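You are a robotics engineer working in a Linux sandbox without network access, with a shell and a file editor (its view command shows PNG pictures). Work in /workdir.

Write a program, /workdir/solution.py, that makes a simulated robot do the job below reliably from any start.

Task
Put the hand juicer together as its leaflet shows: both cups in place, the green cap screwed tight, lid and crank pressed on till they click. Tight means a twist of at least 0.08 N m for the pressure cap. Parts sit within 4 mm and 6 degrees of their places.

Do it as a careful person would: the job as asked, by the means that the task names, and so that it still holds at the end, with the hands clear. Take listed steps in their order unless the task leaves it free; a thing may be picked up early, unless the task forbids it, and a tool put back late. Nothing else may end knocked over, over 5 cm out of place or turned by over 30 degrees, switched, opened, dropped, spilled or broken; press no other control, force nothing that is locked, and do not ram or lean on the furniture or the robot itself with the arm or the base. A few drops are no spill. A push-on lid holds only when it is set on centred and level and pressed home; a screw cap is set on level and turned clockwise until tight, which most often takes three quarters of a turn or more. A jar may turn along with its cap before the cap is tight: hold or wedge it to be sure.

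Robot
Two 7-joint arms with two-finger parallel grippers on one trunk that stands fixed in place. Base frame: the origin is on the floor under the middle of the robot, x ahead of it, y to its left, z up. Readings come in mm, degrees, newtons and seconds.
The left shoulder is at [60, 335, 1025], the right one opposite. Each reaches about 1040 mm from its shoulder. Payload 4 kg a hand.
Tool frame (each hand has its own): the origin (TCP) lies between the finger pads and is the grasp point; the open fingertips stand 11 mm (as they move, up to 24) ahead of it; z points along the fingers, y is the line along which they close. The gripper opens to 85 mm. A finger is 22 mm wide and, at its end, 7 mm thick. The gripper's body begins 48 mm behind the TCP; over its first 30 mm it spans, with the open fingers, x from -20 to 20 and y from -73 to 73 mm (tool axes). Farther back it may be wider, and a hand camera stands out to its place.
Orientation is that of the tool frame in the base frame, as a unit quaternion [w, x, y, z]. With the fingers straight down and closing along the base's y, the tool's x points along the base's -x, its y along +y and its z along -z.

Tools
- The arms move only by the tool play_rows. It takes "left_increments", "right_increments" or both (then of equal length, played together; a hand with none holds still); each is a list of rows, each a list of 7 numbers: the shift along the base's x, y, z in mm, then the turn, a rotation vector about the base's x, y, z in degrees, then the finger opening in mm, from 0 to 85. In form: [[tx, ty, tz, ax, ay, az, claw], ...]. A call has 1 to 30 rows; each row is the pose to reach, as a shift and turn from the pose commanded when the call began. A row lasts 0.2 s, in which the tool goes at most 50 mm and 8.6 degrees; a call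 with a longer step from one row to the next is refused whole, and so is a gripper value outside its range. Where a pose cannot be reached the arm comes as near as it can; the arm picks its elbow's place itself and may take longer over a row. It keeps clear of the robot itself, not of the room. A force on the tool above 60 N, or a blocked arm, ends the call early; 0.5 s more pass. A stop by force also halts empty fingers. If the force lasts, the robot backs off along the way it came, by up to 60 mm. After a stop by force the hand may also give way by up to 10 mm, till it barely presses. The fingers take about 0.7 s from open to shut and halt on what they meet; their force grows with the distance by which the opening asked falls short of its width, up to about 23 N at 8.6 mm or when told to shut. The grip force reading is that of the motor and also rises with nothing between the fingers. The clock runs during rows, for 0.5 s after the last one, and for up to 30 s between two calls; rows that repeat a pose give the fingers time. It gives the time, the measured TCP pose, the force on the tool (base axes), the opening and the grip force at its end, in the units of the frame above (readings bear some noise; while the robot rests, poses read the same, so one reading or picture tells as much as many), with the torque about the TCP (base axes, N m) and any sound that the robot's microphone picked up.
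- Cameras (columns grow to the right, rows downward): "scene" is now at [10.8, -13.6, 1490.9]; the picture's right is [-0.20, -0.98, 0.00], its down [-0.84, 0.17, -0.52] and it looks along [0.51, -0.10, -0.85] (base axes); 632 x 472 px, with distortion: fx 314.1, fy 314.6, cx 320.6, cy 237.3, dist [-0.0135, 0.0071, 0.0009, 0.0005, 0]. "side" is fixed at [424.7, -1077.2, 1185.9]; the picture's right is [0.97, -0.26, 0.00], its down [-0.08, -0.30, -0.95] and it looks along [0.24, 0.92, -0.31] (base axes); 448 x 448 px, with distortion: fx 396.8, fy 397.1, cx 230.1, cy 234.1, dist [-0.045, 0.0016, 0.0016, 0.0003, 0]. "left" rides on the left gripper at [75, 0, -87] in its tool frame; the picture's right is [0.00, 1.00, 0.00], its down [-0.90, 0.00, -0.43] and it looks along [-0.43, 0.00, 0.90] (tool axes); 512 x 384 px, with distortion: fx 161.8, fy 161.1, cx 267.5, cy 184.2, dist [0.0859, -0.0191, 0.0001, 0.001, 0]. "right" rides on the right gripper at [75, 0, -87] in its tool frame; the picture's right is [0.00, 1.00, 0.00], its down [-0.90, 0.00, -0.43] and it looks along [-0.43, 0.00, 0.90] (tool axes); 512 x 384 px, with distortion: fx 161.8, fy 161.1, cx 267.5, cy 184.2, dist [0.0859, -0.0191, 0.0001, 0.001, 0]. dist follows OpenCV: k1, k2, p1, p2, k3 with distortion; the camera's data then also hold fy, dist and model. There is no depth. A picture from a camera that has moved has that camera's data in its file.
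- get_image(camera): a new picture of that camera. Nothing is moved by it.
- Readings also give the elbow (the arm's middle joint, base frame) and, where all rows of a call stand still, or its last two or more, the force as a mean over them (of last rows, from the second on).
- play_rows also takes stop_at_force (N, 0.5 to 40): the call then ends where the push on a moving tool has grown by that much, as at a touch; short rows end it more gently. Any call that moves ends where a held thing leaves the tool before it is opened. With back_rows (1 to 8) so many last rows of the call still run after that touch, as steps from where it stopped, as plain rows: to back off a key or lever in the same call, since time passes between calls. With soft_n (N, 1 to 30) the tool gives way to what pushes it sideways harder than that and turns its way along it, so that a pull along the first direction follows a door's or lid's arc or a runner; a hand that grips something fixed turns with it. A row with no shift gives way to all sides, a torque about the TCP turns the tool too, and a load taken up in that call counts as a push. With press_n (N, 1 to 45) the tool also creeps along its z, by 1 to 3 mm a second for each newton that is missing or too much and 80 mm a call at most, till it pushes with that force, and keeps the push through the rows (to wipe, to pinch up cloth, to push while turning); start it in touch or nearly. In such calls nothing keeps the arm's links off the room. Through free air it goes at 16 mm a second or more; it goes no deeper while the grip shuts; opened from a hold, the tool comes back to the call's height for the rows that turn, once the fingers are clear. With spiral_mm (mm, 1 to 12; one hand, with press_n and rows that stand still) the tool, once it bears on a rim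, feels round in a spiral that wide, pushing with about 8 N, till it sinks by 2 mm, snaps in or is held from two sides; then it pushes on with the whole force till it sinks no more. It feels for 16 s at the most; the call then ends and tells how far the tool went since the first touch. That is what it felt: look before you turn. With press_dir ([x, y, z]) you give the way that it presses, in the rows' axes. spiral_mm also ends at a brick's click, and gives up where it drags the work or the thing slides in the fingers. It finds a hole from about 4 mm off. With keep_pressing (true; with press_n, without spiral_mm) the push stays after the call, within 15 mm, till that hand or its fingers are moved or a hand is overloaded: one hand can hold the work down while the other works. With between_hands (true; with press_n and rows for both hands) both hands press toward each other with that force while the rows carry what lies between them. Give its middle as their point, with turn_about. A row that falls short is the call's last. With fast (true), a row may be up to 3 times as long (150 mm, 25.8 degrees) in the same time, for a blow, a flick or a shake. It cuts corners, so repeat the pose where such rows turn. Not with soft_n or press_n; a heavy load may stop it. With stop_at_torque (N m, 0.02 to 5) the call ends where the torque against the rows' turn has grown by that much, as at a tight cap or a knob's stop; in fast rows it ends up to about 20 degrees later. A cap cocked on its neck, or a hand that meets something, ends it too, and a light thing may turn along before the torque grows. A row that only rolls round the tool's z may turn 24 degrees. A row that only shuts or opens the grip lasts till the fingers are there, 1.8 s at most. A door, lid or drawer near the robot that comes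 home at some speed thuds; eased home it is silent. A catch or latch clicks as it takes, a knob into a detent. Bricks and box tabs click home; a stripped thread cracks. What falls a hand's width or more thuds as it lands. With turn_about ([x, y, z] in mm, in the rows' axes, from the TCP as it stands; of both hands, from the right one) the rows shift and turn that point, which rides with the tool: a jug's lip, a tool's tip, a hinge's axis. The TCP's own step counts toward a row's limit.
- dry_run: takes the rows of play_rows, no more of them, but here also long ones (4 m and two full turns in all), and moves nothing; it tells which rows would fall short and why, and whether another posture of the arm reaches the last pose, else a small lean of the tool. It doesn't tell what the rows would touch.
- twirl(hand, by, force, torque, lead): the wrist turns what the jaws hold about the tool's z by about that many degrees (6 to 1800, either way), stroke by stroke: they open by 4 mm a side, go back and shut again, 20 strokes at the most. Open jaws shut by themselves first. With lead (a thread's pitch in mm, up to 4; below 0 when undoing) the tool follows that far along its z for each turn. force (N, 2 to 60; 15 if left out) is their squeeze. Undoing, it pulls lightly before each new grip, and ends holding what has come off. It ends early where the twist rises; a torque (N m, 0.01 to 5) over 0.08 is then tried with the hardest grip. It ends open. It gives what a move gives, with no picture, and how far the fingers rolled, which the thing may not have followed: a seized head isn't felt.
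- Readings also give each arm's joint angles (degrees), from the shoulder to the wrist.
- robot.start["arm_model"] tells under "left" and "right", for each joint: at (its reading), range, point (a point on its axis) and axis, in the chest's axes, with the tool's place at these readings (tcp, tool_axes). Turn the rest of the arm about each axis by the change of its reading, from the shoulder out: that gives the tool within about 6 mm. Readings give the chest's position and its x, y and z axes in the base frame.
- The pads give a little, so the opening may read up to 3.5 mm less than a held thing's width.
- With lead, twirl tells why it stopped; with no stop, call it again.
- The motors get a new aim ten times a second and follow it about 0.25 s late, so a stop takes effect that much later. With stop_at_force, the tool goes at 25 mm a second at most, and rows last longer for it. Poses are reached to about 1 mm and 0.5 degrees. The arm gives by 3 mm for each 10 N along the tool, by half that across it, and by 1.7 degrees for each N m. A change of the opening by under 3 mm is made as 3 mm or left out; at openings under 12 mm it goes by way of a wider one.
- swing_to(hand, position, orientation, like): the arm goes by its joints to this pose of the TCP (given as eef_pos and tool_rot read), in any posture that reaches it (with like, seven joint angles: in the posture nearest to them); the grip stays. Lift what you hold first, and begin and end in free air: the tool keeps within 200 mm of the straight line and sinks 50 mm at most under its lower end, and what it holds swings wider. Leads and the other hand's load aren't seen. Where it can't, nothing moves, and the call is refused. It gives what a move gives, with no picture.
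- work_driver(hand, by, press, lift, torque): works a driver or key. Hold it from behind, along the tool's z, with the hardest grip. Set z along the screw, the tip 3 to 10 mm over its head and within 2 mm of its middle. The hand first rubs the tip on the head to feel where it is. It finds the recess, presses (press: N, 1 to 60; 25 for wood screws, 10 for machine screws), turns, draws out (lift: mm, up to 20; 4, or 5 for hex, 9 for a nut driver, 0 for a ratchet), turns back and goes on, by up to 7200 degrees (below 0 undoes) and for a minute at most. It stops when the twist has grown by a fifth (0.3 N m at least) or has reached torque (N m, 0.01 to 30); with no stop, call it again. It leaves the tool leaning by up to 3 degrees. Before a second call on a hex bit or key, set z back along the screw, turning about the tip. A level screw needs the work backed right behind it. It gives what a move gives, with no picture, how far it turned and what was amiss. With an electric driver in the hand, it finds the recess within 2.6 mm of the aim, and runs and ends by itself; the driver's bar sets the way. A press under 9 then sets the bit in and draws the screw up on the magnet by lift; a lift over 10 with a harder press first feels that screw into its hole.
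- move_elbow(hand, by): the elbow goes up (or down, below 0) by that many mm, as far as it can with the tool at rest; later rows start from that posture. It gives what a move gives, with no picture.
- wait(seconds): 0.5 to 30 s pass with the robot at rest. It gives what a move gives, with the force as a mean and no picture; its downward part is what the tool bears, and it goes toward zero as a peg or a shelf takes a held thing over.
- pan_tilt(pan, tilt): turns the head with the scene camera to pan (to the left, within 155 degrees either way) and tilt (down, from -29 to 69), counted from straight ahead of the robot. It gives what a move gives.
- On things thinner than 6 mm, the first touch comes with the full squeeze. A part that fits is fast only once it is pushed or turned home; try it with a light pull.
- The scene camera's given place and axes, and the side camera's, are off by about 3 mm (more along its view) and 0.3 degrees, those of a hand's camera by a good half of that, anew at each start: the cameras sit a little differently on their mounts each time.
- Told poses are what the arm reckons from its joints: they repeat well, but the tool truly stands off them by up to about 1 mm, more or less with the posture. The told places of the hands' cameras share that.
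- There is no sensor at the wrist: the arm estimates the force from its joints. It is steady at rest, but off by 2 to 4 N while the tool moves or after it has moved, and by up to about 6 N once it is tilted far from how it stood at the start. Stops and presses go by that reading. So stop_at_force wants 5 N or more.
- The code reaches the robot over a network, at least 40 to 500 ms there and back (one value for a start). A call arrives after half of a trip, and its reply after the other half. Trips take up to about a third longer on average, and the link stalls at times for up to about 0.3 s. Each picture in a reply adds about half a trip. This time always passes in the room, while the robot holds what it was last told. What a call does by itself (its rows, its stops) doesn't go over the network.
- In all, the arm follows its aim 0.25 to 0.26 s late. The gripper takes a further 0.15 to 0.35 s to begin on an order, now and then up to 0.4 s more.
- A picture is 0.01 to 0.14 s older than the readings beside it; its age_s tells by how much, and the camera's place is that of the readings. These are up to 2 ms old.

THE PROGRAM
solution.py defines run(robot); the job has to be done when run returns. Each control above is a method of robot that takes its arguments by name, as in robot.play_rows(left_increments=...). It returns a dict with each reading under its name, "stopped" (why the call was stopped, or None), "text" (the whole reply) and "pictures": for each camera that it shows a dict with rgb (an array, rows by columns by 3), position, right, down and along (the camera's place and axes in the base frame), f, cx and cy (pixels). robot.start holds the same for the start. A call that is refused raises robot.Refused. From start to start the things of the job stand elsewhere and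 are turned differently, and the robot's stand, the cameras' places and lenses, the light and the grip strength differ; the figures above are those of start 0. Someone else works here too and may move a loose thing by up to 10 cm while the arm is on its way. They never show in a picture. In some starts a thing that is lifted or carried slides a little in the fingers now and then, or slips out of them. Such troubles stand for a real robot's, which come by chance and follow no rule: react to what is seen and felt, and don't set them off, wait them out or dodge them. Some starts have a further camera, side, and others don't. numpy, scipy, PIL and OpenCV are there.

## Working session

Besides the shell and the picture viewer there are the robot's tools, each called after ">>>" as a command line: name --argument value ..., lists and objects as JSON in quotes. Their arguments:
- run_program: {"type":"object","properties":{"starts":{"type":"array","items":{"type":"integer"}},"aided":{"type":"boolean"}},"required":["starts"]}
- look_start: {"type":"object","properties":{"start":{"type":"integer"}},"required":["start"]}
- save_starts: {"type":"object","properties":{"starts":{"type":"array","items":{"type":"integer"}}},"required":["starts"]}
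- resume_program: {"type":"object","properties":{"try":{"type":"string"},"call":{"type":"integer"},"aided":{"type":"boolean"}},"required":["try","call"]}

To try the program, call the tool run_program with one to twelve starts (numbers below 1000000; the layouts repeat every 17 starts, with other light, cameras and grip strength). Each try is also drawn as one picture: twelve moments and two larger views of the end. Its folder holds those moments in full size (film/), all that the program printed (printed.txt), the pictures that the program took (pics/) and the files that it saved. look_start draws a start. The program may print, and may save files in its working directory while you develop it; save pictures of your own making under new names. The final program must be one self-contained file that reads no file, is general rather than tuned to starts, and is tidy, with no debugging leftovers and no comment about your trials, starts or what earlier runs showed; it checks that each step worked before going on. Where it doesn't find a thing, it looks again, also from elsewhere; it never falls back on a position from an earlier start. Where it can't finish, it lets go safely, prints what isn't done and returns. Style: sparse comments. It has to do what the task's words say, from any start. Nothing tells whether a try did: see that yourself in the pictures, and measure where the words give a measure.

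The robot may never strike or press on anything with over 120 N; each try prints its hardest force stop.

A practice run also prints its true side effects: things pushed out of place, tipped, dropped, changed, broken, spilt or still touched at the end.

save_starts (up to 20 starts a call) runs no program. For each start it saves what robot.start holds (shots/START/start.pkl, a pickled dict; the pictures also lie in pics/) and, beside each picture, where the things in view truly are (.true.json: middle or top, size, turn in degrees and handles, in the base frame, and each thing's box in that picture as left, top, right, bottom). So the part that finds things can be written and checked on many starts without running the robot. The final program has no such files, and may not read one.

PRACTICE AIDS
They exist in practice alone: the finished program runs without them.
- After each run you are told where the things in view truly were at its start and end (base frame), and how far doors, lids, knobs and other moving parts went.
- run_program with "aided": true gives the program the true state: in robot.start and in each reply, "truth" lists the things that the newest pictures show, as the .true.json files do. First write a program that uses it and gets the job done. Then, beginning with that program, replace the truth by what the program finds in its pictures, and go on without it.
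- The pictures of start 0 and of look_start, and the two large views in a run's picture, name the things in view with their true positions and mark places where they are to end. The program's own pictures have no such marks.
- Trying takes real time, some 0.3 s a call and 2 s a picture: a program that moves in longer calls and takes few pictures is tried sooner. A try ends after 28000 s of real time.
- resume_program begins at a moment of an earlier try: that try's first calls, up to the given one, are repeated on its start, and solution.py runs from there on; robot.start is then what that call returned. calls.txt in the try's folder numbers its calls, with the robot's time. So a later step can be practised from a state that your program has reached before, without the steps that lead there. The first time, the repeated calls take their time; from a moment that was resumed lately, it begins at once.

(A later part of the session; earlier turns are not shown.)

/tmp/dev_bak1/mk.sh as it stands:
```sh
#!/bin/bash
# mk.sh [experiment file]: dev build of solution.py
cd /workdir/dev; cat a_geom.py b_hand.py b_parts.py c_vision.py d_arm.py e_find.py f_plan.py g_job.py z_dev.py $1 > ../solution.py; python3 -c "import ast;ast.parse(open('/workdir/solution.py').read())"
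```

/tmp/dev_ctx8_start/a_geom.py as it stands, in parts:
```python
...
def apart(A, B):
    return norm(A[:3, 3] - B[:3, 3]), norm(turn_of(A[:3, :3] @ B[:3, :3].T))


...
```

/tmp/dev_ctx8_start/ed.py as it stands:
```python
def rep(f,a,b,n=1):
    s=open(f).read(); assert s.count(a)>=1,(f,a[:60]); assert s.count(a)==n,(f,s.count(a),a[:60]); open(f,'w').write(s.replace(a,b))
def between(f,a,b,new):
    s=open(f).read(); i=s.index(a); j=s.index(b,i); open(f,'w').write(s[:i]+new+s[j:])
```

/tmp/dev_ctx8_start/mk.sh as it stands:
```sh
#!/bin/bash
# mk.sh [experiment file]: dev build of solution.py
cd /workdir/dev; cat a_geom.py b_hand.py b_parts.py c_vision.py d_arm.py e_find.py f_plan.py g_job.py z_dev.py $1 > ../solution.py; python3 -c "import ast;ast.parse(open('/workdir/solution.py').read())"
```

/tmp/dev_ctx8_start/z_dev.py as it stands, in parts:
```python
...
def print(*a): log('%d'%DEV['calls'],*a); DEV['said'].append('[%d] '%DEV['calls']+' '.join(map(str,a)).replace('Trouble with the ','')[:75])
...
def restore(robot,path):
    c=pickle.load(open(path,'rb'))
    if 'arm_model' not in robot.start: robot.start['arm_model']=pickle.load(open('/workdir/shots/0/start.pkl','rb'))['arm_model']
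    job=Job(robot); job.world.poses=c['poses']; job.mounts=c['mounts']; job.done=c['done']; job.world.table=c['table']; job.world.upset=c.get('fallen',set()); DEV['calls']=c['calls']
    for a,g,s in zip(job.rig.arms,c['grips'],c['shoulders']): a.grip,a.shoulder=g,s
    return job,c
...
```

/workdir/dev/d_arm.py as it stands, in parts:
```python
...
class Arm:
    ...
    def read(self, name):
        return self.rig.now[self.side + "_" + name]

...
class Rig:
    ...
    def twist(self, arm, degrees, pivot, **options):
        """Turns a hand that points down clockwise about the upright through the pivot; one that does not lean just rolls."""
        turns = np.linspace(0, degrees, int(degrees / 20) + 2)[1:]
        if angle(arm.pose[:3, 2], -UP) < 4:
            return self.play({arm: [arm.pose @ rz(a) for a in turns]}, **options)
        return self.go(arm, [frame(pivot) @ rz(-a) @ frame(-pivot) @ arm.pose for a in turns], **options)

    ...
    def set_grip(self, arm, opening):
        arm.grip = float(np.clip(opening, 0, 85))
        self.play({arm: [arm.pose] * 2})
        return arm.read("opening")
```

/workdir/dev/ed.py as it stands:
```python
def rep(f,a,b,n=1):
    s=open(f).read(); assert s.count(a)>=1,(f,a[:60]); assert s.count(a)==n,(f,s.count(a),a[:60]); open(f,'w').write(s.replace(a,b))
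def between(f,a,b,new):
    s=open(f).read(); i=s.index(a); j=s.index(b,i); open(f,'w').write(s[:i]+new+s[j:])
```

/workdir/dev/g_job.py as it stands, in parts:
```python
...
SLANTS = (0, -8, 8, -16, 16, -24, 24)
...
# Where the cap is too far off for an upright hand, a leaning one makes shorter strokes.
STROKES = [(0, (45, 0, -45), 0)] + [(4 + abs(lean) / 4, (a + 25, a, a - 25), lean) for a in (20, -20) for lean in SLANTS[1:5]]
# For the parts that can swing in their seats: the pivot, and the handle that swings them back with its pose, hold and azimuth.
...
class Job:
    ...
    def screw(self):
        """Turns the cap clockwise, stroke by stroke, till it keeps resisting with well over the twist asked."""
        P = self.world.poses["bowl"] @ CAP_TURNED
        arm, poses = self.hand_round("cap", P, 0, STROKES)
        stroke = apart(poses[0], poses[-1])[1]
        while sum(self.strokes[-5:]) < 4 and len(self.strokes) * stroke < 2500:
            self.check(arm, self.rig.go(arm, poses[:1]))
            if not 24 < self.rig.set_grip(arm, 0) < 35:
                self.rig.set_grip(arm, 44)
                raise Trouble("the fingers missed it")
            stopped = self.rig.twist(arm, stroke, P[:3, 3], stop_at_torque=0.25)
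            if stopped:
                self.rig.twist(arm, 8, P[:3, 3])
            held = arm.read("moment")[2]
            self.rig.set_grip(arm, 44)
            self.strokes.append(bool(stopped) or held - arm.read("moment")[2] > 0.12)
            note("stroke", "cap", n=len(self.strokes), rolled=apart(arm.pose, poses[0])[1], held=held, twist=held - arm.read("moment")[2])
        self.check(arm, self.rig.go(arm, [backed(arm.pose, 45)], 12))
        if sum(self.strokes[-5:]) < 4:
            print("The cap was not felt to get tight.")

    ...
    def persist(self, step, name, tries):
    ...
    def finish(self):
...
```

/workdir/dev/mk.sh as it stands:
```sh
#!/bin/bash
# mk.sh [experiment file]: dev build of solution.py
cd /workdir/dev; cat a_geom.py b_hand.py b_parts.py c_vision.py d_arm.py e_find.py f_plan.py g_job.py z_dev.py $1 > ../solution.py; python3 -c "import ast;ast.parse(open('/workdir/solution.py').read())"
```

```bash
cd /workdir/dev; cat > t.py <<'EOF'
from ed import *
f='g_job.py'
rep(f,'''STROKES = [(0, (45, 0, -45), 0)] + [(4 + abs(lean) / 4, (a + 25, a, a - 25), lean) for a in (20, -20) for lean in SLANTS[1:5]]''',
'''STROKES = [(0, (45, 0, -45), 0)] + [(200 / (first - last) + abs(lean) / 4, (first, (first + last) / 2, last), lean)
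                                    for first, last in ((45, -5), (5, -45), (45, 15), (-15, -45)) for lean in SLANTS[1:]]''')
EOF
python3 t.py; time python3 tsyn.py 12 13
```

```text
12 stand 679 -71 -93:  | 20s
13 stand 752 81 88:  | 38s
real	0m38.160s
user	0m54.255s
sys	0m3.397s
```

```bash
cd /workdir/dev; cat > x10.py <<'EOF'

def experiment(robot):
    job,c=restore(robot,'/workdir/runs/033_start131/ck_cap.pkl')
    STROKES[:]=[s for s in STROKES if abs(s[2])==16 and s[1][0]-s[1][2]==50]
    print(job.persist(job.install,'cap',3)); print(job.persist(job.centre,'bowl',3)); job.finish()
EOF
./mk.sh x10.py; python3 -c "
import pickle;print(pickle.load(open('/workdir/runs/033_start131/ck_cap.pkl','rb'))['calls'])"; tail -3 ../runs/033_start131/calls.txt; tail -2 ../runs/033_start131/notes.txt
```

```text
162
544 931.5 s get_image
545 935.8 s play_rows
546 940.5 s swing_to
544 931s true? bowl: yaw=0.48 aside=1.27 err[-0.6 -0.1 -0.3] tilt 0:0 yaw 0.0
   [546] swing_to right
```

>>> resume_program --try "033_start131" --call 162 --aided true

```text
start 131: the program ran to its end; ended at 474 s after 107 calls; force stops 0; side effects: none; picture: runs/035_start131/film.png
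truly, at the start (base frame, mm): juicer stand middle [681.0, -8.0, 804.0], turned -90.0 degrees; juice cup middle [519.0, -185.0, 784.0], turned -67.0 degrees; juicer bowl middle [690.0, 390.0, 792.0], turned -72.0 degrees; seal ring middle [498.0, 126.0, 756.0], turned -3.0 degrees; auger middle [510.0, -300.0, 823.0], turned -148.0 degrees; strainer middle [670.0, -229.0, 788.0], turned 81.0 degrees; pulp cup middle [540.0, 191.0, 784.0], turned -90.0 degrees; pusher middle [668.0, 196.0, 773.0], turned -76.0 degrees; juicer lid middle [692.0, -387.0, 779.0], turned -43.0 degrees; crank middle [479.0, -76.0, 759.0], turned -161.0 degrees; pressure cap middle [803.0, -38.0, 761.0], turned -14.0 degrees; juicer board middle [661.0, -8.0, 748.0], turned -90.0 degrees
truly, at the end (base frame, mm): juicer stand middle [681.0, -8.0, 804.0], turned -90.0 degrees; juice cup middle [513.0, -191.0, 784.0], turned -68.0 degrees; juicer bowl middle [690.0, 390.0, 792.0], turned -72.0 degrees; seal ring middle [498.0, 126.0, 756.0], turned -3.0 degrees; auger middle [510.0, -300.0, 823.0], turned -148.0 degrees; strainer middle [670.0, -229.0, 788.0], turned 81.0 degrees; pulp cup middle [679.0, 111.0, 790.0], turned -30.0 degrees; pusher middle [668.0, 196.0, 773.0], turned -76.0 degrees; juicer lid middle [692.0, -387.0, 779.0], turned -43.0 degrees; crank middle [479.0, -76.0, 759.0], turned -160.0 degrees; pressure cap middle [679.0, 118.0, 771.0], turned 164.0 degrees; kitchen cloth middle [688.0, -711.0, 763.0], its own corners [[656.0, -807.0, 746.0], [730.0, -779.0, 741.0], [699.0, -630.0, 741.0], [580.0, -682.0, 741.0]], 24% lying open
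done 3; [222] cap: there is no way to take it. [248] cap: it is no longer where it was. [248] False [268] False
```

```bash
cd /workdir/runs; head -40 033_start131/notes.txt | cut -c1-200; echo; cat 035_start131/notes.txt | cut -c1-200 | head -30; head -5 035_start131/calls.txt
```

```text
   [23] swing_to left
23 30s surveyed bowl: score=0.63 err[0.2 0.5 -0.4] tilt 0:0 yaw -0.2
23 30s surveyed lid: score=0.64 err[-0.5 0.5 -0.8] tilt 0:0 yaw 0.8
23 30s surveyed strainer: score=0.58 err[0.3 0.1 -1.0] tilt 0:0
23 30s surveyed pulp cup: score=0.57 err[-0.7 0.6 -0.3] tilt 0:0
23 30s surveyed auger: score=0.41 err[0.1 -0.4 -0.0] tilt 0:0
23 30s surveyed seal: score=0.61 err[0.2 -0.2 0.2] tilt 0:0
23 30s surveyed pusher: score=0.61 err[-0.5 0.5 0.2] tilt 0:0
23 30s surveyed crank: score=0.46 err[-0.3 -0.1 -0.5] tilt 103:103
23 30s surveyed cap: score=0.58 err[-0.4 0.6 -0.3] tilt 0:0
23 30s surveyed juice cup: score=0.41 err[-0.2 0.2 -0.2] tilt 0:0
29 68s located cap: score=0.60 by=0.43 err[-0.6 0.3 -0.1] tilt 0:0
29 68s ends cap: votes=[0.93 0.75] err[-0.6 0.3 -0.1] tilt 0:0
29 68s plan cap: arm=right kind=[1 16 0] cost=7.20 final=False opening=51 goal=[520.7 40.6 752.0] err[-0.6 0.3 -0.1] tilt 0:0
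34 80s pregrasp cap: score=0.35 err[-0.6 0.3 -0.1] tilt 0:0
37 86s gripped cap: width=28.90 expected=29 err[-0.6 -0.7 -0.0] tilt 0:1
39 87s in hand cap: support=[0.45 78.5] moved=[4.3 0.47 -3.8 0.06 -12.0 0.02] err[1.8 -0.9 5.1] tilt 12:1
43 94s in hand cap: support=[0.64 74.5] moved=[1.3 -0.15 -1.8 -0.06 -0.84 -0.03] err[-0.8 0.9 6.9] tilt 1:12
46 99s set down cap: left=8.27 err[0.0 1.7 7.4] tilt 0:11
   [49] move_elbow right
   [52] swing_to right
58 121s located pulp cup: score=0.70 by=0.48 err[-0.5 0.7 -0.7] tilt 0:0
58 121s plan pulp cup: arm=left kind=[0 0 0] cost=0.00 final=True opening=78.50 goal=[680.4 110.6 757.6] err[-0.5 0.7 -0.7] tilt 0:0
62 126s pregrasp pulp cup: score=0.68 err[-0.5 0.7 -0.7] tilt 0:0
65 132s gripped pulp cup: width=56.20 expected=56.50 err[0.5 0.8 -0.9] tilt 0:0
67 134s in hand pulp cup: support=[0.83 332.0] moved=[-0.32 0.33 0.78 -0.30 -0.18 0.00] err[0.4 0.8 -1.5] tilt 1:0
   [68] move_elbow left
76 148s track stand: share=0.52 length=1166.03 err[0.5 0.6 -1.4] tilt 0:0 yaw 0.5
76 148s in hand pulp cup: support=[0.54 365.9] moved=[-0.46 -0.12 0.01 0.15 0.01 0.00] err[-0.2 1.4 -1.7] tilt 0:1
76 148s base stand: eyes=2 err[0.1 1.1 -1.4] tilt 0:0 yaw 0.5
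78 154s lowered pulp cup: left=0.22 force=[-0.60 0.80 1.5] err[-0.3 0.9 -1.2] tilt 0:0
   [83] move_elbow right
   [85] right hand out of reach, approached as far as the arm can: row 27 (row 27: joint 5, 7 at its end (1 is at the shoulder); short by 16.0 mm and 10.0 degrees)
   [86] right hand out of reach, approached as far as the arm can: row 1 (row 1: joint 5, 7 at its end (1 is at the shoulder); short by 11.0 mm and 6.0 degrees)
90 Trouble with the pulp cup: the robot refused a move: it found no way there; nothing moved.
   [91] swing_to right
97 206s located pulp cup: score=0.69 by=0.50 err[-0.0 0.7 -0.4] tilt 0:0
97 206s follow cap: share=0.14 score=0.60 by=10.48 err[1.0 -0.3 10.4] tilt 0:0
97 206s track stand: share=0.69 length=1226.27 err[0.1 1.1 -1.4] tilt 0:0 yaw 0.5
97 206s seated pulp cup: share=0.71 off=[0.48 -0.04 -0.43] tilt=0.13 yaw=0.00 err[-0.0 0.6 -0.4] tilt 0:0

   [163] move_elbow right
   [165] swing_to right
172 322s located cap: score=0.59 by=0.62 err[0.6 0.9 -0.1] tilt 0:0
172 322s ends cap: votes=[0.93 0.75] err[0.6 0.9 -0.1] tilt 0:0
172 322s plan cap: arm=left kind=[0 0 0] cost=0.11 final=True opening=51 goal=[680.4 96.5 860.7] err[0.6 0.9 -0.1] tilt 0:0
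176 330s pregrasp cap: score=0.56 err[0.6 0.9 -0.1] tilt 0:0
179 336s gripped cap: width=28.90 expected=29 err[0.4 0.9 -0.2] tilt 0:0
181 338s in hand cap: support=[0.62 110.4] moved=[1.2 0.47 0.16 -0.18 0.43 0.00] err[0.1 1.2 -0.6] tilt 0:0
   [182] move_elbow left
189 350s track stand: share=0.65 length=680.88 err[0.1 0.9 -1.3] tilt 0:0 yaw 0.5
189 350s in hand cap: support=[0.55 120.2] moved=[0.58 -0.21 0.23 0.26 1.8 -0.01] err[0.7 0.7 -0.4] tilt 2:0
189 350s base bowl: eyes=2 err[0.9 -395.9 79.7] tilt 0:0 yaw -17.4
191 355s lowered cap: left=-0.06 force=[0.90 0.90 0.10] err[0.2 0.4 -0.4] tilt 0:2
196 362s track stand: share=0.63 length=711.43 err[0.1 0.9 -1.3] tilt 0:0 yaw 0.5
196 362s NOT SEATED cap: share=0.04 off=[2.0 0.12 -0.11] tilt=0.08 yaw=0.00 err[1.0 -20.6 98.6] tilt 0:180
203 368s located cap: score=0.51 by=104.52 err[-1.5 -0.2 -3.9] tilt 178:180
210 377s located cap: score=0.78 by=3.29 err[-0.7 1.5 -1.2] tilt 177:180
210 377s ends cap: votes=[] err[-0.7 1.5 -1.2] tilt 177:180
   [211] of 23: left hand would fall short: row 18, 19, 20, 21, 22, 23 (row 18: joint 7 at its end (1 is at the shoulder); short by 1.0 mm and 78.0 degrees; another posture of the arm reaches the last
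211 377s out of reach left: joints=[-4.8 75.0 -23.7 29.9 -11.8 77.3 118.9] to=[678.3 152.0 848.3] z=[-0.00 -0.72 -0.69] 
   [213] swing_to left
216 390s ends cap: votes=[] err[-0.7 1.5 -1.2] tilt 177:180
219 393s ends cap: votes=[] err[-0.7 1.5 -1.2] tilt 177:180
222 396s ends cap: votes=[] err[-0.7 1.5 -1.2] tilt 177:180
222 Trouble with the cap: there is no way to take it.
   [227] move_elbow left
231 418s located cap: score=0.73 by=0.25 err[-0.6 1.4 -1.0] tilt 177:180
231 418s ends cap: votes=[] err[-0.6 1.4 -1.0] tilt 177:180
   [232] of 21: left hand would fall short: row 17, 18, 19, 20, 21 (row 17: joint 7 at its end (1 is at the shoulder); short by 1.0 mm and 79.0 degrees; another posture of the arm reaches the last pos
232 418s out of reach left: joints=[-3.3 74.5 -15.9 28.9 -19.4 79.0 120.7] to=[678.3 151.9 848.5] z=[-0.00 -0.72 -0.69] 
1 5.5 s play_rows
2 6.7 s pan_tilt
3 6.8 s get_image
4 10.5 s play_rows
5 10.7 s get_image
```

View /workdir/runs/035_start131/film.png

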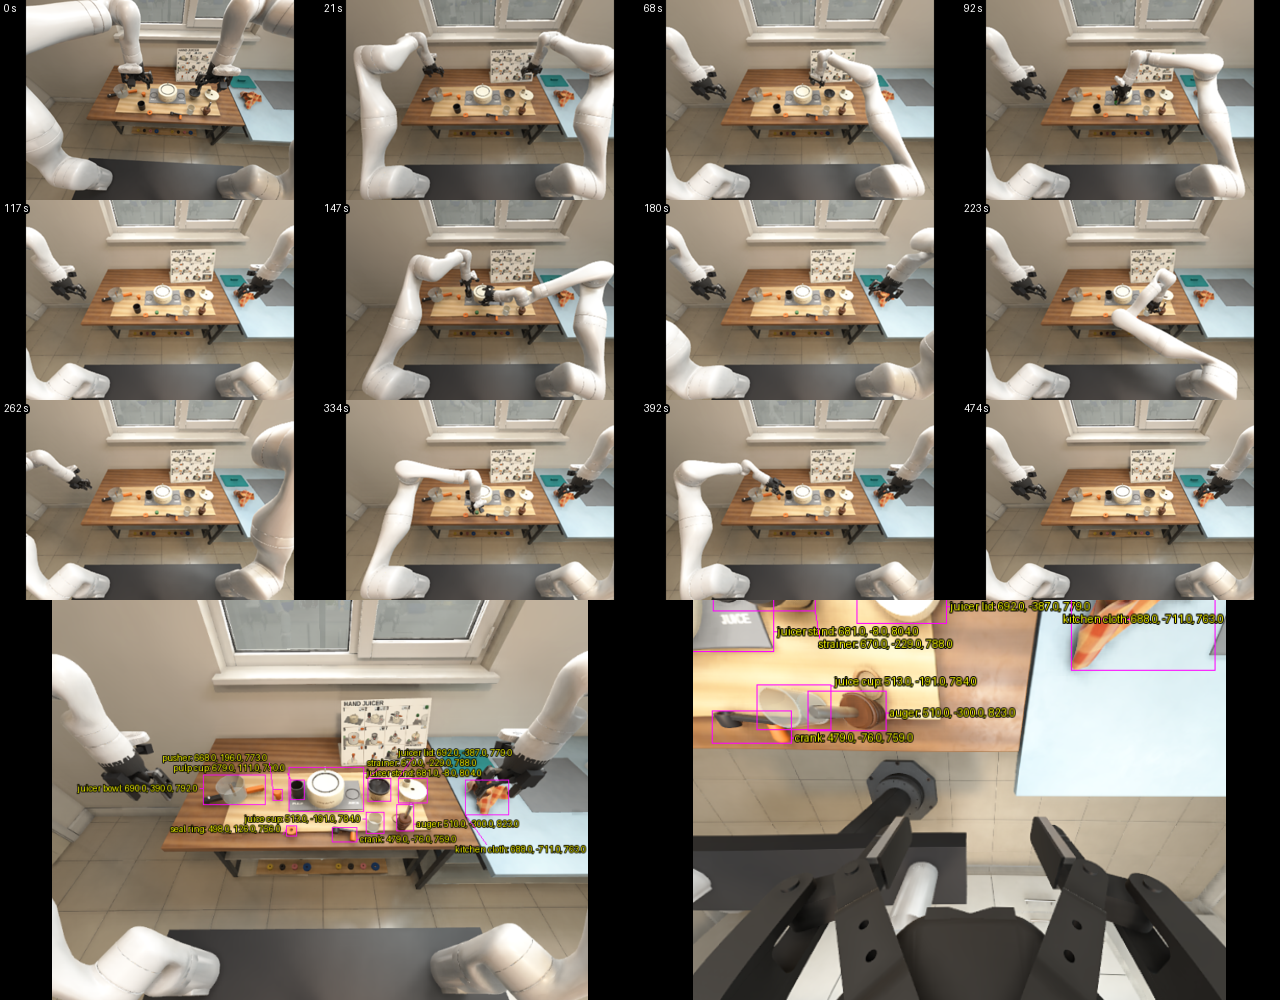

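```bash
cd /workdir/dev; for r in 120 124 119; do python3 -c "
import pickle;print($r,pickle.load(open('/workdir/runs/033_start$r/ck_cap.pkl','rb'))['calls'])"; grep -n "Trouble\|out of reach" ../runs/033_start$r/notes.txt | cut -c1-150| head -3; done; sed -i 's/033_start131/033_start120/' x10.py; ./mk.sh x10.py
```

```text
120 165
32:75 Trouble with the juice cup: it slipped out of the fingers.
39:99 Trouble with the juice cup: it is no longer where it was.
170:483 797s out of reach right: joints=[19.7 43.9 -18.9 53.8 24.3 71.0 138.9] to=[667.5 -58.5 1029.1] z=[0.14 -0.01 -0.99] 
124 120
164:466 808s out of reach left: joints=[20.7 48.6 21.9 86.0 -24.3 69.6 -5.5] to=[639.5 -50.9 1034.9] z=[0.32 0.09 -0.94] 
119 119
```

```bash
cd /workdir/dev; sed -i 's/033_start120/033_start124/' x10.py; ./mk.sh x10.py
```

```text
(no output)
```

>>> resume_program --try "033_start124" --call 120 --aided true

```text
start 124: the program ran to its end; ended at 500 s after 153 calls; force stops 0; side effects: none; picture: runs/036_start124/film.png
truly, at the start (base frame, mm): juicer stand middle [644.0, -48.0, 804.0], turned -90.0 degrees; juice cup middle [610.0, -263.0, 784.0], turned -141.0 degrees; juicer bowl middle [639.0, 285.0, 792.0], turned 6.0 degrees; seal ring middle [474.0, 68.0, 756.0], turned 147.0 degrees; auger middle [500.0, -297.0, 823.0], turned -70.0 degrees; strainer middle [757.0, -287.0, 788.0], turned 6.0 degrees; pulp cup middle [502.0, 151.0, 784.0], turned -90.0 degrees; pusher middle [501.0, -198.0, 773.0], turned -94.0 degrees; juicer lid middle [627.0, -386.0, 779.0], turned -90.0 degrees; crank middle [499.0, -47.0, 765.0], turned 131.0 degrees; pressure cap middle [631.0, 168.0, 761.0], turned 122.0 degrees; juicer board middle [624.0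, -48.0, 748.0], turned -90.0 degrees
truly, at the end (base frame, mm): juicer stand middle [644.0, -48.0, 804.0], turned -90.0 degrees; juice cup middle [645.0, -166.0, 790.0], turned -139.0 degrees; juicer bowl middle [653.0, -47.0, 872.0], turned -91.0 degrees; seal ring middle [474.0, 68.0, 756.0], turned 147.0 degrees; auger middle [500.0, -297.0, 823.0], turned -70.0 degrees; strainer middle [757.0, -287.0, 788.0], turned 6.0 degrees; pulp cup middle [642.0, 70.0, 790.0], turned -15.0 degrees; pusher middle [501.0, -198.0, 773.0], turned -94.0 degrees; juicer lid middle [627.0, -386.0, 779.0], turned -90.0 degrees; crank middle [499.0, -47.0, 765.0], turned 131.0 degrees; pressure cap middle [645.0, 57.0, 865.0], turned 136.0 degrees
done 4; [263] True [272] True
```

```bash
cd /workdir/runs; cut -c1-170 036_start124/notes.txt | sed -n 10,70p
```

```text
147 256s base bowl: eyes=2 err[0.1 -0.8 0.2] tilt 0:0 yaw 0.8
149 262s lowered cap: left=-0.18 force=[1.3 0.30 0.50] err[-0.7 -0.2 -1.0] tilt 0:0
155 274s track stand: share=0.68 length=705.56 err[0.3 0.2 -0.9] tilt 0:0 yaw 0.5
155 274s seated cap: share=0.50 off=[-0.13 0.21 -0.69] tilt=0.37 yaw=0.00 err[-0.4 -0.5 0.3] tilt 0:0
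163 288s stroke cap: n=1 rolled=50.44 held=0.10 twist=0.01 err[-0.4 -0.5 0.3] tilt 0:0
167 296s stroke cap: n=2 rolled=49.96 held=-0.03 twist=-0.02 err[-0.4 -0.5 0.3] tilt 0:0
171 304s stroke cap: n=3 rolled=49.69 held=0.20 twist=-0.02 err[-0.4 -0.5 1.3] tilt 0:0
175 313s stroke cap: n=4 rolled=50.13 held=0.08 twist=0.00 err[-0.4 -0.5 1.3] tilt 0:0
180 323s stroke cap: n=5 rolled=57.94 held=0.11 twist=-0.02 err[0.6 0.5 1.3] tilt 0:0
185 332s stroke cap: n=6 rolled=46.54 held=0.12 twist=0.00 err[-0.4 -1.5 1.3] tilt 0:0
189 340s stroke cap: n=7 rolled=50.03 held=0.11 twist=0.00 err[0.6 -0.5 1.3] tilt 0:0
193 349s stroke cap: n=8 rolled=50.26 held=-0.03 twist=-0.01 err[-0.4 -0.5 2.3] tilt 0:0
197 357s stroke cap: n=9 rolled=50.11 held=0.00 twist=0.00 err[0.6 -0.5 2.3] tilt 0:0
201 365s stroke cap: n=10 rolled=49.79 held=0.15 twist=0.01 err[-0.4 -1.5 2.3] tilt 0:0
205 372s stroke cap: n=11 rolled=49.80 held=0.04 twist=-0.03 err[-0.4 -0.5 2.3] tilt 0:0
209 381s stroke cap: n=12 rolled=50.11 held=0.13 twist=0.02 err[-0.4 -0.5 3.3] tilt 0:0
213 388s stroke cap: n=13 rolled=50.02 held=0.08 twist=-0.02 err[0.6 -0.5 3.3] tilt 0:0
217 397s stroke cap: n=14 rolled=49.95 held=0.09 twist=0.00 err[0.6 -1.5 3.3] tilt 0:0
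221 405s stroke cap: n=15 rolled=50.11 held=0.06 twist=-0.02 err[-0.4 -1.5 3.3] tilt 0:0
225 413s stroke cap: n=16 rolled=49.84 held=0.12 twist=-0.01 err[-0.4 -1.5 3.3] tilt 0:0
230 423s stroke cap: n=17 rolled=57.94 held=0.18 twist=-0.01 err[-0.4 -0.5 4.3] tilt 0:0
234 432s stroke cap: n=18 rolled=50.03 held=0.03 twist=-0.01 err[-0.4 -0.5 4.3] tilt 0:0
238 440s stroke cap: n=19 rolled=50.03 held=0.16 twist=0.02 err[0.6 0.5 4.3] tilt 0:0
243 449s stroke cap: n=20 rolled=44.70 held=0.10 twist=-0.03 err[0.6 -0.5 4.3] tilt 0:0
247 458s stroke cap: n=21 rolled=50.33 held=0.11 twist=0.03 err[-0.4 -1.5 4.3] tilt 0:0
252 466s stroke cap: n=22 rolled=36.65 held=0.33 twist=0.25 err[-2.4 -2.5 5.3] tilt 0:0
257 474s stroke cap: n=23 rolled=9.81 held=0.38 twist=0.36 err[-2.4 -1.5 5.3] tilt 0:0
262 480s stroke cap: n=24 rolled=10.99 held=0.22 twist=0.17 err[-2.4 -1.5 5.3] tilt 0:0
263 True
   [266] swing_to left
272 496s track stand: share=0.66 length=1560.11 err[0.3 0.2 -0.9] tilt 0:0 yaw 0.5
272 496s seated bowl: share=0.58 off=[-0.49 -0.54 0.38] tilt=0.23 yaw=-1.15 err[0.7 -1.3 0.2] tilt 0:0 yaw 0.3
272 496s true? bowl: yaw=-1.15 aside=0.73 err[0.7 -1.3 0.2] tilt 0:0 yaw 0.3
272 True
```

```bash
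cd /workdir/runs; for d in 031_* 033_* 034_*; do echo $d $(grep "stroke cap" $d/notes.txt | sed 's/.*rolled=\([0-9]*\).*twist=\([-0-9.]*\).*/\1:\2/' | tail -7); done
```

```text
031_start104 89:-0.01 90:-0.04 86:0.07 19:0.01 9:0.04 19:0.44 10:0.24
031_start105 12:0.15 14:0.12 15:0.07 31:0.18 31:0.43 11:0.08 12:0.17
031_start107 17:0.17 12:0.16 13:0.29 89:0.11 10:-0.05 11:0.01 12:0.05
031_start109 90:0.02 18:0.13 12:0.37 12:0.09 13:0.08 12:0.21 20:0.51
031_start112 90:-0.19 89:0.03 89:0.01 98:-0.01 90:0.14 11:0.32 15:0.38
031_start113 89:0.12 89:-0.03 90:-0.02 90:-0.04 89:0.07 50:0.32 11:0.24
031_start117 14:0.20 12:0.16 10:0.11 12:0.09 13:0.15 12:0.40 9:0.37
031_start118 10:0.01 11:0.10 18:0.27 9:0.16 12:0.13 16:0.28 10:0.25
033_start119 83:-0.02 90:0.01 90:-0.02 42:0.66 8:0.83 12:0.26 10:0.85
033_start120 90:0.01 89:0.01 90:0.08 87:0.10 12:0.53 10:0.17 12:0.62
033_start122 89:-0.02 89:0.02 90:0.07 12:0.24 14:0.26 9:0.20 12:0.11
033_start124 90:-0.04 90:-0.01 90:0.17 97:-0.02 89:0.01 94:0.14 10:0.10
033_start125 89:0.04 90:-0.06 89:0.01 96:0.65 12:0.23 9:0.60 9:0.54
033_start131 89:-0.08 89:-0.02 89:0.02 96:0.38 11:0.59 9:0.41 10:0.45
033_start132 90:-0.02 90:0.03 89:-0.02 38:0.00 79:0.20 11:0.16 12:0.05
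033_start133 90:-0.02 89:0.00 90:0.12 13:0.17 25:0.31 10:0.44 26:0.37
033_start134 90:0.04 89:0.02 89:0.03 35:0.13 9:0.04 11:0.08 13:0.16
034_start121 89:-0.02 90:-0.04 89:0.01 90:0.15 10:0.14 12:0.40 11:0.08
034_start126 89:-0.01 90:-0.01 90:0.02 21:0.33 11:0.15 21:0.16 24:0.14
034_start128 89:0.07 90:0.00 90:-0.07 90:0.36 9:0.45 9:0.47 9:0.15
034_start129 90:-0.03 89:-0.03 90:0.01 96:0.55 11:0.56 9:0.76 10:0.79
034_start135
034_start141 89:0.00 90:-0.02 89:-0.03 90:0.32 12:0.42 9:0.27 9:0.71
034_start142 85:0.00 90:0.00 89:0.06 16:0.30 20:0.44 10:0.41 9:0.13
034_start148 90:0.00 89:-0.01 89:0.09 12:0.34 9:0.43 9:0.42 9:0.30
```

```bash
cd /workdir/dev; cat > t.py <<'EOF'
from ed import *
f='g_job.py'
rep(f,'''            stopped = self.rig.twist(arm, stroke, P[:3, 3], stop_at_torque=0.25)
            if stopped:
                self.rig.twist(arm, 8, P[:3, 3])
            held = arm.read("moment")[2]
            self.rig.set_grip(arm, 44)
            self.strokes.append(bool(stopped) or held - arm.read("moment")[2] > 0.12)
''','''            stopped = self.rig.twist(arm, stroke, P[:3, 3], stop_at_torque=0.25)
            at_once = bool(stopped) and apart(arm.pose, poses[0])[1] < 0.45 * stroke
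            if stopped:
                self.rig.twist(arm, 8, P[:3, 3])
            held = arm.read("moment")[2]
            self.rig.set_grip(arm, 44)
            self.strokes.append(at_once or held - arm.read("moment")[2] > 0.12)
''')
EOF
python3 t.py; cat > t.py <<'EOF'
import re,glob,numpy as np
L=[]
for d in sorted(glob.glob('/workdir/runs/03[134]_*')):
    s=[(float(a),float(b)) for a,b in re.findall(r'stroke cap.*rolled=([\d.]+).*twist=([-\d.]+)',open(d+'/notes.txt').read())]
    L+=s[:10]
L=np.array(L); print(len(L),(L[:,1]>.12).mean(),(L[:,0]<48).mean(),(np.abs(L[:,0]-90)>1.5).mean()); print(np.sort(L[:,1])[-12:], np.sort(L[:,0])[:8])
EOF
python3 t.py; (python3 tplan.py > /tmp/tplan.txt; python3 tsyn.py 0 -60 > /tmp/tsyn.txt) & sleep 1
```

```text
240 0.004166666666666667 0.03333333333333333 0.06666666666666667
[0.05 0.06 0.06 0.07 0.07 0.08 0.08 0.09 0.1  0.1  0.12 0.17] [21.3  27.42 29.56 32.88 34.6  35.45 39.79 42.47]
```

```bash
cd /workdir/runs; for d in 031_* 033_* 034_*; do echo $d $(grep "stroke cap" $d/notes.txt | sed 's/.*rolled=\([0-9]*\).*twist=\([-0-9.]*\).*/\1/' ); done
```

```text
031_start104 89 89 90 97 89 90 89 98 89 89 90 86 19 9 19 10
031_start105 89 90 90 89 90 89 90 89 89 90 89 89 10 15 11 10 14 11 12 14 15 31 31 11 12
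031_start107 90 89 35 90 90 89 90 90 89 90 89 90 41 27 10 14 10 23 17 12 13 89 10 11 12
031_start109 89 90 90 89 89 90 89 90 89 90 89 90 18 12 12 13 12 20
031_start112 90 90 89 89 89 90 89 90 89 89 98 90 11 15
031_start113 90 89 87 90 39 89 90 89 89 90 90 89 50 11
031_start117 90 89 90 90 90 89 90 90 90 90 90 90 10 9 14 12 10 12 13 12 9
031_start118 87 98 90 89 21 90 89 90 89 89 46 90 89 26 12 11 17 18 10 11 18 9 12 16 10
033_start119 90 90 89 90 90 89 89 27 34 90 83 90 90 42 8 12 10
033_start120 90 90 90 89 29 90 89 90 90 90 89 90 87 12 10 12
033_start122 89 90 89 90 89 90 89 90 89 89 89 90 12 14 9 12
033_start124 89 89 89 90 90 89 90 90 90 97 89 94 10
033_start125 90 89 90 90 89 90 89 90 89 90 89 96 12 9 9
033_start131 89 90 90 89 89 89 90 90 89 89 89 96 11 9 10
033_start132 89 89 89 90 32 90 89 42 90 90 90 89 38 79 11 12
033_start133 90 90 89 90 89 90 89 90 89 90 89 90 13 25 10 26
033_start134 90 89 90 90 89 90 90 66 90 90 89 89 35 9 11 13
034_start121 89 90 89 90 89 90 90 90 89 90 89 90 10 12 11
034_start126 89 90 89 90 89 90 89 90 89 89 90 90 21 11 21 24
034_start128 90 89 89 90 90 89 89 90 89 90 90 90 9 9 9
034_start129 90 89 90 89 89 89 90 89 90 89 90 96 11 9 10
034_start135
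034_start141 89 90 89 89 90 89 89 90 89 90 89 90 12 9 9
034_start142 89 90 90 90 90 90 89 90 90 85 90 89 16 20 10 9
034_start148 89 90 89 89 90 89 90 89 90 90 89 89 12 9 9 9
```

```bash
cd /workdir/dev; cat a_geom.py b_hand.py b_parts.py
```

```text
"""Assembles the hand juicer: finds each part by fitting its shape to the pictures, then plans, grips, seats and checks it."""
import copy
import functools
import itertools
from collections import namedtuple

import cv2
import numpy as np
from scipy.spatial import ConvexHull, cKDTree
from scipy.spatial.transform import Rotation

UP = np.array([0.0, 0.0, 1.0])
HANDS = ("left", "right")


# ---------------------------------------------------------------- geometry

def vec(*a):
    return np.array(a, float)


def norm(v):
    return np.linalg.norm(v, axis=-1)


def unit(v):
    v = np.asarray(v, float)
    return v / np.maximum(norm(v), 1e-9)[..., None]


def turn(degrees):
    return Rotation.from_rotvec(np.radians(degrees)).as_matrix()


def turn_of(R):
    return np.degrees(Rotation.from_matrix(R).as_rotvec())


def frame(p=(0, 0, 0), R=None):
    T = np.eye(4)
    T[:3, 3] = p
    if R is not None:
        T[:3, :3] = R
    return T


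def shift(x=0.0, y=0.0, z=0.0):
    return frame((x, y, z))


def spin(axis, degrees):
    c, s = np.cos(np.radians(degrees)), np.sin(np.radians(degrees))
    i, j = (axis + 1) % 3, (axis + 2) % 3
    T = np.eye(4)
    T[i, i], T[i, j], T[j, i], T[j, j] = c, -s, s, c
    return T


def rx(a):
    return spin(0, a)


def ry(a):
    return spin(1, a)


def rz(a):
    return spin(2, a)


def inv(T):
    return frame(-T[:3, :3].T @ T[:3, 3], T[:3, :3].T)


def apply(T, points):
    return np.asarray(points, float) @ T[:3, :3].T + T[:3, 3]


def nudged(T, step, pivot=(0, 0, 0)):
    """T shifted by step[:3] and turned by step[3:] about its own point pivot, both in the outer axes."""
    R = turn(step[3:]) @ T[:3, :3]
    return frame(apply(T, pivot) + step[:3] - R @ np.asarray(pivot, float), R)


def angle(a, b):
    return np.degrees(np.arccos(np.clip(dot(unit(a), unit(b)), -1, 1)))


def dot(a, b):
    return np.sum(a * b, -1)


def heading(v):
    return np.degrees(np.arctan2(v[1], v[0]))


def wrap(a):
    return (a + 180.0) % 360.0 - 180.0


def apart(A, B):
    return norm(A[:3, 3] - B[:3, 3]), norm(turn_of(A[:3, :3] @ B[:3, :3].T))


def blend(A, B, t):
    return nudged(A, t * np.r_[B[:3, 3] - A[:3, 3], turn_of(B[:3, :3] @ A[:3, :3].T)])


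# ---------------------------------------------------------------- shapes

class Round:
    """A solid of revolution. The profile runs counter-clockwise in (r, z); rims index its visible circles."""

    def __init__(self, profile, rims=(), sides=(), at=(0, 0), clear=False, colour=None):
        self.profile = np.array(profile, float)
        self.ends = np.roll(self.profile, -1, 0)
        self.at = vec(*at, 0)
        self.rims, self.sides, self.clear, self.colour = rims, sides, clear, colour
        along = unit(self.ends - self.profile)
        self.normals = np.c_[along[:, 1], -along[:, 0]]
        self.real = (self.profile[:, 0] + self.ends[:, 0]) > 0

    def ring(self, r, z, normal, gap):
        n = max(6, int(2 * np.pi * r / gap))
        a = (np.arange(n) + 0.5) * 2 * np.pi / n
        radial = np.c_[np.cos(a), np.sin(a), 0 * a]
        return self.at + radial * r + UP * z, np.cross(UP, radial), radial * normal[0] + UP * normal[1]

    def creases(self, gap):
        return [self.ring(*self.profile[i], unit(self.normals[i] + self.normals[i - 1]), gap) for i in self.rims]

    def limbs(self, eye, gap):
        e, found = eye - self.at, []
        for i in self.sides:
            (r0, z0), (r1, z1), (nr, nz) = self.profile[i], self.ends[i], self.normals[i]
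            c = (nr * r0 + nz * (z0 - e[2])) / (nr * np.hypot(e[0], e[1]) + 1e-9)
            if abs(c) < 0.97:
                n = max(1, int(np.hypot(r1 - r0, z1 - z0) / gap))
                t = ((np.arange(n) + 0.5) / n)[:, None]
                for a in np.arctan2(e[1], e[0]) + np.arccos(c) * vec(1, -1):
                    radial = vec(np.cos(a), np.sin(a), 0)
                    along = radial * (r1 - r0) + UP * (z1 - z0)
                    found.append((self.at + radial * r0 + UP * z0 + t * along, np.tile(unit(along), (n, 1)),
                                  np.tile(radial * nr + UP * nz, (n, 1))))
        return found

    def skin(self, gap):
        found = []
        for a, b, normal in zip(self.profile[self.real], self.ends[self.real], self.normals[self.real]):
            n = max(1, int(round(norm(b - a) / gap)))
            found += [self.ring(*(a + (b - a) * (k + 0.5) / n), normal, gap)[::2] for k in range(n)]
        return found

    def corners(self):
        return np.vstack([self.ring(r, z, (0, 0), r / 4)[0] for r, z in self.profile if r])

    def hides(self, points, eye):
        p, d = points - self.at, eye - points
        a, b = self.profile[self.real], self.ends[self.real]
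        dz = np.where(np.abs(b[:, 1] - a[:, 1]) < 0.01, 0.01, b[:, 1] - a[:, 1])
        slope = (b[:, 0] - a[:, 0]) / dz
        r, rate = a[:, 0] + slope * (p[:, 2:] - a[:, 1]), slope * d[:, 2:]
        A = (d[:, :2] ** 2).sum(1)[:, None] - rate ** 2 + 1e-9
        B = (p[:, :2] * d[:, :2]).sum(1)[:, None] - r * rate
        disc = B * B - A * ((p[:, :2] ** 2).sum(1)[:, None] - r * r)
        root, hit = np.sqrt(np.maximum(disc, 0)), False
        for t in ((-B + root) / A, (-B - root) / A):
            u = (p[:, 2:] + t * d[:, 2:] - a[:, 1]) / dz
            hit = hit | ((disc > 0) & (t > 0) & (t < 1) & (u >= 0) & (u <= 1))
        return hit.any(1)

    def distance(self, points):
        p = points - self.at
        r, z = np.hypot(p[:, 0], p[:, 1]), p[:, 2]
        best, inside = np.full(len(p), np.inf), np.zeros(len(p), bool)
        for (r0, z0), (r1, z1) in zip(self.profile[self.real], self.ends[self.real]):
            dr, dz = r1 - r0, z1 - z0
            t = np.clip(((r - r0) * dr + (z - z0) * dz) / (dr * dr + dz * dz), 0, 1)
            best = np.minimum(best, (r - r0 - t * dr) ** 2 + (z - z0 - t * dz) ** 2)
            if dz:
                inside ^= ((z0 > z) != (z1 > z)) & (r < r0 + (z - z0) * dr / dz)
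        return np.sqrt(best) * np.where(inside, -1, 1)


def rod(r, z0, z1, at=(0, 0), rims=(1, 2), colour=None):
    return Round([(0, z0), (r, z0), (r, z1), (0, z1)], rims, (1,), at, colour=colour)


def tube(inner, outer, z0, z1, at=(0, 0), rims=(1, 2, 3), sides=(1,), clear=False, colour=None):
    return Round([(inner, z0), (outer, z0), (outer, z1), (inner, z1)], rims, sides, at, clear, colour)


class Block:
    clear = False

    def __init__(self, low, high, drawn=True, colour=None):
        self.middle, self.half = (vec(*high) + low) / 2, (vec(*high) - low) / 2
        self.drawn, self.colour = drawn, colour

    def creases(self, gap):
        return []

    def limbs(self, eye, gap):
        found, axes, e = [], np.eye(3), eye - self.middle
        for k, si, sj in itertools.product(range(3 * self.drawn), (-1, 1), (-1, 1)):
            i, j = (k + 1) % 3, (k + 2) % 3
            if (si * e[i] > self.half[i]) != (sj * e[j] > self.half[j]):
                n, out = max(1, int(2 * self.half[k] / gap)), axes[i] * si + axes[j] * sj
                t = ((np.arange(n) + 0.5) * 2 / n - 1)[:, None]
                found.append((self.middle + (out + t * axes[k]) * self.half, np.tile(axes[k], (n, 1)),
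                              np.tile(out * 0.7, (n, 1))))
        return found

    def skin(self, gap):
        found, counts = [], np.maximum(1, np.round(2 * self.half / gap)).astype(int)
        for k, s in itertools.product(range(3), (-1, 1)):
            ticks = [[s] if i == k else (np.arange(n) + 0.5) * 2 / n - 1 for i, n in enumerate(counts)]
            p = self.middle + np.array(list(itertools.product(*ticks))) * self.half
            found.append((p, np.tile(np.eye(3)[k] * s, (len(p), 1))))
        return found

    def corners(self):
        return self.middle + self.half * np.array(list(itertools.product((-1, 1), repeat=3)))

    def hides(self, points, eye):
        d = eye - points + 1e-9
        t0, t1 = (self.middle - self.half - points) / d, (self.middle + self.half - points) / d
        return np.maximum(np.minimum(t0, t1).max(1), 0) < np.minimum(np.maximum(t0, t1).min(1), 1)

    def distance(self, points):
        q = np.abs(points - self.middle) - self.half
        return norm(np.maximum(q, 0)) + np.minimum(q.max(1), 0)


class Shape:
    """A part in its own frame: the origin at its foot, z up its axis."""

    def __init__(self, *solids, gap=3.0, keyed=False, shown=lambda p: p[:, 2] > -0.1):
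        self.solids, self.gap, self.keyed, self.shown = solids, gap, keyed, shown
        patches = [(p, n, s.colour) for s in solids for p, n in s.skin(max(gap * 1.5, 4))]
        self.skin = np.vstack([p for p, _, _ in patches])
        self.normals = np.vstack([n for _, n, _ in patches])
        self.colours = np.array([c or "" for p, _, c in patches for _ in p])
        self.middle = (self.skin.min(0) + self.skin.max(0)) / 2
        self.radius = norm(self.skin - self.middle).max() + 2
        self.creases = [c for s in solids for c in s.creases(gap)]
        self.corners = [s.corners() for s in solids]
        self.hull = np.vstack(self.corners)
        self.cloud = np.vstack([self.skin, self.hull] + [c[0] for c in self.creases])

    def hides(self, points, eye):
        hit = np.zeros(len(points), bool)
        for solid in self.solids:
            if not solid.clear:
                hit |= solid.hides(points, eye)
        return hit

    def edges(self, eye):
        """Points, tangents and outward normals of the edges seen from eye."""
        found = self.creases + [e for s in self.solids for e in s.limbs(eye, self.gap)]
        p, tangent, out = (np.vstack(x) for x in zip(*found))
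        seen = ~self.hides(p + 0.4 * out, eye) & self.shown(p)
        return p[seen], tangent[seen], out[seen]

    def distance(self, points):
        return np.min([s.distance(points) for s in self.solids], 0)


def tip_of(opening):
    """How far the fingertips stand ahead of the TCP."""
    return np.sqrt(57.15 ** 2 - (opening / 2 - 4.9) ** 2) - 32.0


def hand_pieces(opening):
    """The hand as convex pieces in the tool frame: fingers and links, palm, cable socket, camera, wrist."""
    h, t = opening / 2, tip_of(opening)
    a = np.radians(46 * (1 - opening / 85))
    ky, kz = 30.6 + 31.5 * np.cos(a) + 3.8 * np.sin(a), -83.5 + 31.5 * np.sin(a) - 3.8 * np.cos(a)
    links = [(11, [(h, t), (h + 7, t), (h + 13, t - 22), (h + 14, t - 38), (h, t - 38)]),
             (14, [(h + 1, t - 38), (h + 16, t - 36), (h + 31, t - 47), (h + 29, t - 57), (h + 2, t - 50)]),
             (14, [(h + 19, t - 50), (h + 31, t - 47), (ky + 7, kz), (ky + 2, kz - 7), (ky - 7, kz - 2)]),
             (19.5, [(h + 1, t - 42), (h + 9, t - 38), (h + 14, t - 47), (20, -80), (7, -76)])]
    pieces = [np.array([(x, s * y, z) for x in (-w, w) for y, z in corners], float)
              for w, corners in links for s in (-1, 1)]
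    palm = [(x * w, y * b, z) for w, b, z in ((16, 24, -48), (20, 40, -62), (20, 42, -105)) for x in (-1, 1) for y in (-1, 1)]
    socket = itertools.product((-55, -36), (-20, 20), (-121, -81))
    camera = [(x, y, z) for x, z in ((62, -89), (90, -76), (104, -108), (36, -135), (36, -115)) for y in (-17, 17)]
    wrist = [apply(rz(a), (r, 0, z)) for r, z in ((42, -101), (50, -310)) for a in range(0, 360, 45)]
    wrist += itertools.product((90,), (-46, 46), (-150, -190))
    return pieces + [np.array(list(p), float) for p in (palm, socket, camera, wrist)]


def filled(corners):
    return (corners[:, None] + (corners - corners[:, None]) * np.linspace(0, 0.5, 4)[:, None, None, None]).reshape(-1, 3)


@functools.lru_cache(None)
def hand_cloud():
    points = np.vstack([filled(p) for p in hand_pieces(85)])
    return np.unique(np.round(points / 12), axis=0) * 12


@functools.lru_cache(None)
def hand_hulls(opening):
    return [(p.min(0), p.max(0), np.unique(ConvexHull(p).equations.round(5), axis=0)) for p in hand_pieces(opening)]


def hand_gaps(T, opening, cloud, far=30.0):
    """For each piece of the hand, how near the points come to it; below zero if they are inside."""
    p = apply(inv(T), cloud)
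    p = p[(np.abs(p[:, 0] - 22) < 83 + far) & (np.abs(p[:, 1]) < 75 + far) & (p[:, 2] < 25 + far)]
    gaps = []
    for low, high, planes in hand_hulls(round(opening)):
        boxed = np.maximum(low - p, p - high).max(1)
        near = boxed < far
        gaps.append(np.maximum((p[near] @ planes[:, :3].T + planes[:, 3]).max(1), boxed[near]).min(initial=far))
    return np.array(gaps)


PADS = Shape(Block((-10.9, 42.7, -22), (9, 50.7, 11)), Block((-10.9, -50.7, -22), (9, -42.7, 11)), gap=1.5,
             shown=lambda p: (p[:, 2] > -15) & ((np.abs(p[:, 1]) < 50.6) | (p[:, 2] > 3)))


# ---------------------------------------------------------------- the juicer

def cup(**look):
    return Shape(Round([(0, 0), (25.3, 0), (28.4, 64), (25.4, 64), (22.5, 3), (0, 3)], (1, 2, 3), (1,), **look))


DECK, DRUM, CUP_X, PIN_Y = 6.0, 80.0, 118.0, 68.1
STUD_X, CHUTE_Y, KNOB_Y = -104.0, 35.1, -68.0
RING = (286.5, -109.5, 12)  # A low wooden ring that is part of the board.

SHAPES = {
    "stand": Shape(
        Block((-155.3, -85.2, 0), (155.3, 85.2, 4), colour="grey"),
        Round([(0, DECK), (79.2, DECK), (78.9, 73.2), (76.3, DRUM), (0, DRUM)], (1, 3), (1, 2), colour="pale"),
        tube(51.2, 56, 79, 80.1, rims=(2, 3), sides=()), rod(3.9, DRUM, 102, (0, PIN_Y), rims=(2,)),
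        *[tube(27.1, 31.6, 5, 6.2, (x, 0), (2, 3), ()) for x in (-CUP_X, CUP_X)], gap=5, keyed=True),
    "pulp cup": cup(colour="black"),
    "juice cup": cup(clear=True, colour="clear"),
    "bowl": Shape(
        Round([(0, 0), (49.4, 0), (58.3, 74.2), (55, 74.2), (47, 8.5), (46, 5), (0, 5)], (1, 2, 3, 4), (1,)),
        Round([(0, 5), (5, 5), (5, 76), (3, 80), (0, 80)], (), (1,)),
        Block((52, -11.6, 7.5), (127, 11.6, 22), colour="orange"),
        Block((-126.5, -11.6, 7.5), (-52, 11.6, 22), colour="black"),
        rod(4.4, 22, 35.2, (STUD_X, 0), rims=(2,)), tube(4.4, 9.3, 6.4, 14.6, (0, PIN_Y)), keyed=True),
    "cap": Shape(Round([(6, 0), (14, 0), (14.2, 16), (13.2, 18), (0, 18), (0, 14), (6, 14)], (0, 1, 3), (1,), colour="green"), gap=2),
    "seal": Shape(tube(6.3, 20, 0, 9, colour="orange"), gap=2),
    "strainer": Shape(
        Round([(21.2, 0), (21.2, 4), (43.5, 62), (41.9, 62), (19.5, 4), (5.5, 4), (5.5, 0)], (0, 4, 5), (1,), colour="steel"),
        tube(41.9, 45.9, 62, 72, colour="black")),
    "auger": Shape(Round([(0, 0), (15, 0), (25, 62), (19.9, 69), (0, 69)], (1, 3), (), colour="brown"), rod(6.9, 69, 142), gap=2),
    "lid": Shape(
        Round([(7.4, 0), (50.6, 0), (50.6, 8), (59.2, 8), (59.2, 26.3), (7.4, 26.3)], (3, 4, 5), (3,), colour="pale"),
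        tube(13.7, 16.3, 26.3, 54, (0, CHUTE_Y), (2, 3)), keyed=True),
    "pusher": Shape(Round([(0, 0), (11.7, 0), (11.7, 28), (16.9, 28), (16.9, 34), (15.1, 43), (0, 43)],
                          (1, 3, 5), (1, 3, 4), colour="orange"), gap=2),
    "crank": Shape(
        rod(12, 0, 21, colour="black"), Block((-7.3, -77.2, 0.6), (7.3, -11, 7.7), colour="black"),
        Round([(0, 7.7), (8.5, 7.7), (11.5, 36), (9.2, 42), (0, 42)], (3,), (1, 2), (0, KNOB_Y), colour="orange"),
        gap=2, keyed=True),
}
SHAPES["board"] = Shape(Block((-410, -165, 0), (410, 165, 12)), gap=12)
SHAPES["ring"] = Shape(tube(17, 20, 0, 5), gap=2)
SHAPES["leaflet"] = Shape(Block((0, -210, 0), (3, 210, 297)), gap=10)
TABLE = Shape(Block((-600, -350, -1), (600, 350, 0)), gap=20)

TABLE_Z, BOARD_Z, LEAFLET_LEAN = 740.0, 752.0, 27.0

# For each loose part: its most telling colour, that patch's radius, and the tilts in which it can rest.
Look = namedtuple("Look", "colour radius tilts")
LOOKS = {
    "bowl": Look("orange", 14, (0,)),
    "lid": Look("pale", 50, (0,)),
    "strainer": Look("steel", 35, (0, 69, 50, 180)),
    "pulp cup": Look("black", 28, (0, 87, 180)),
    "auger": Look("brown", 22, (0, 81)),
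    "seal": Look("orange", 16, (0, 25)),
    "pusher": Look("orange", 15, (0, 80, 180)),
    "crank": Look("orange", 12, (0, 86, -86)),
    "cap": Look("green", 13, (0, 90, 180)),
    "juice cup": Look("clear", 28, (0, 87, 180)),
}
```

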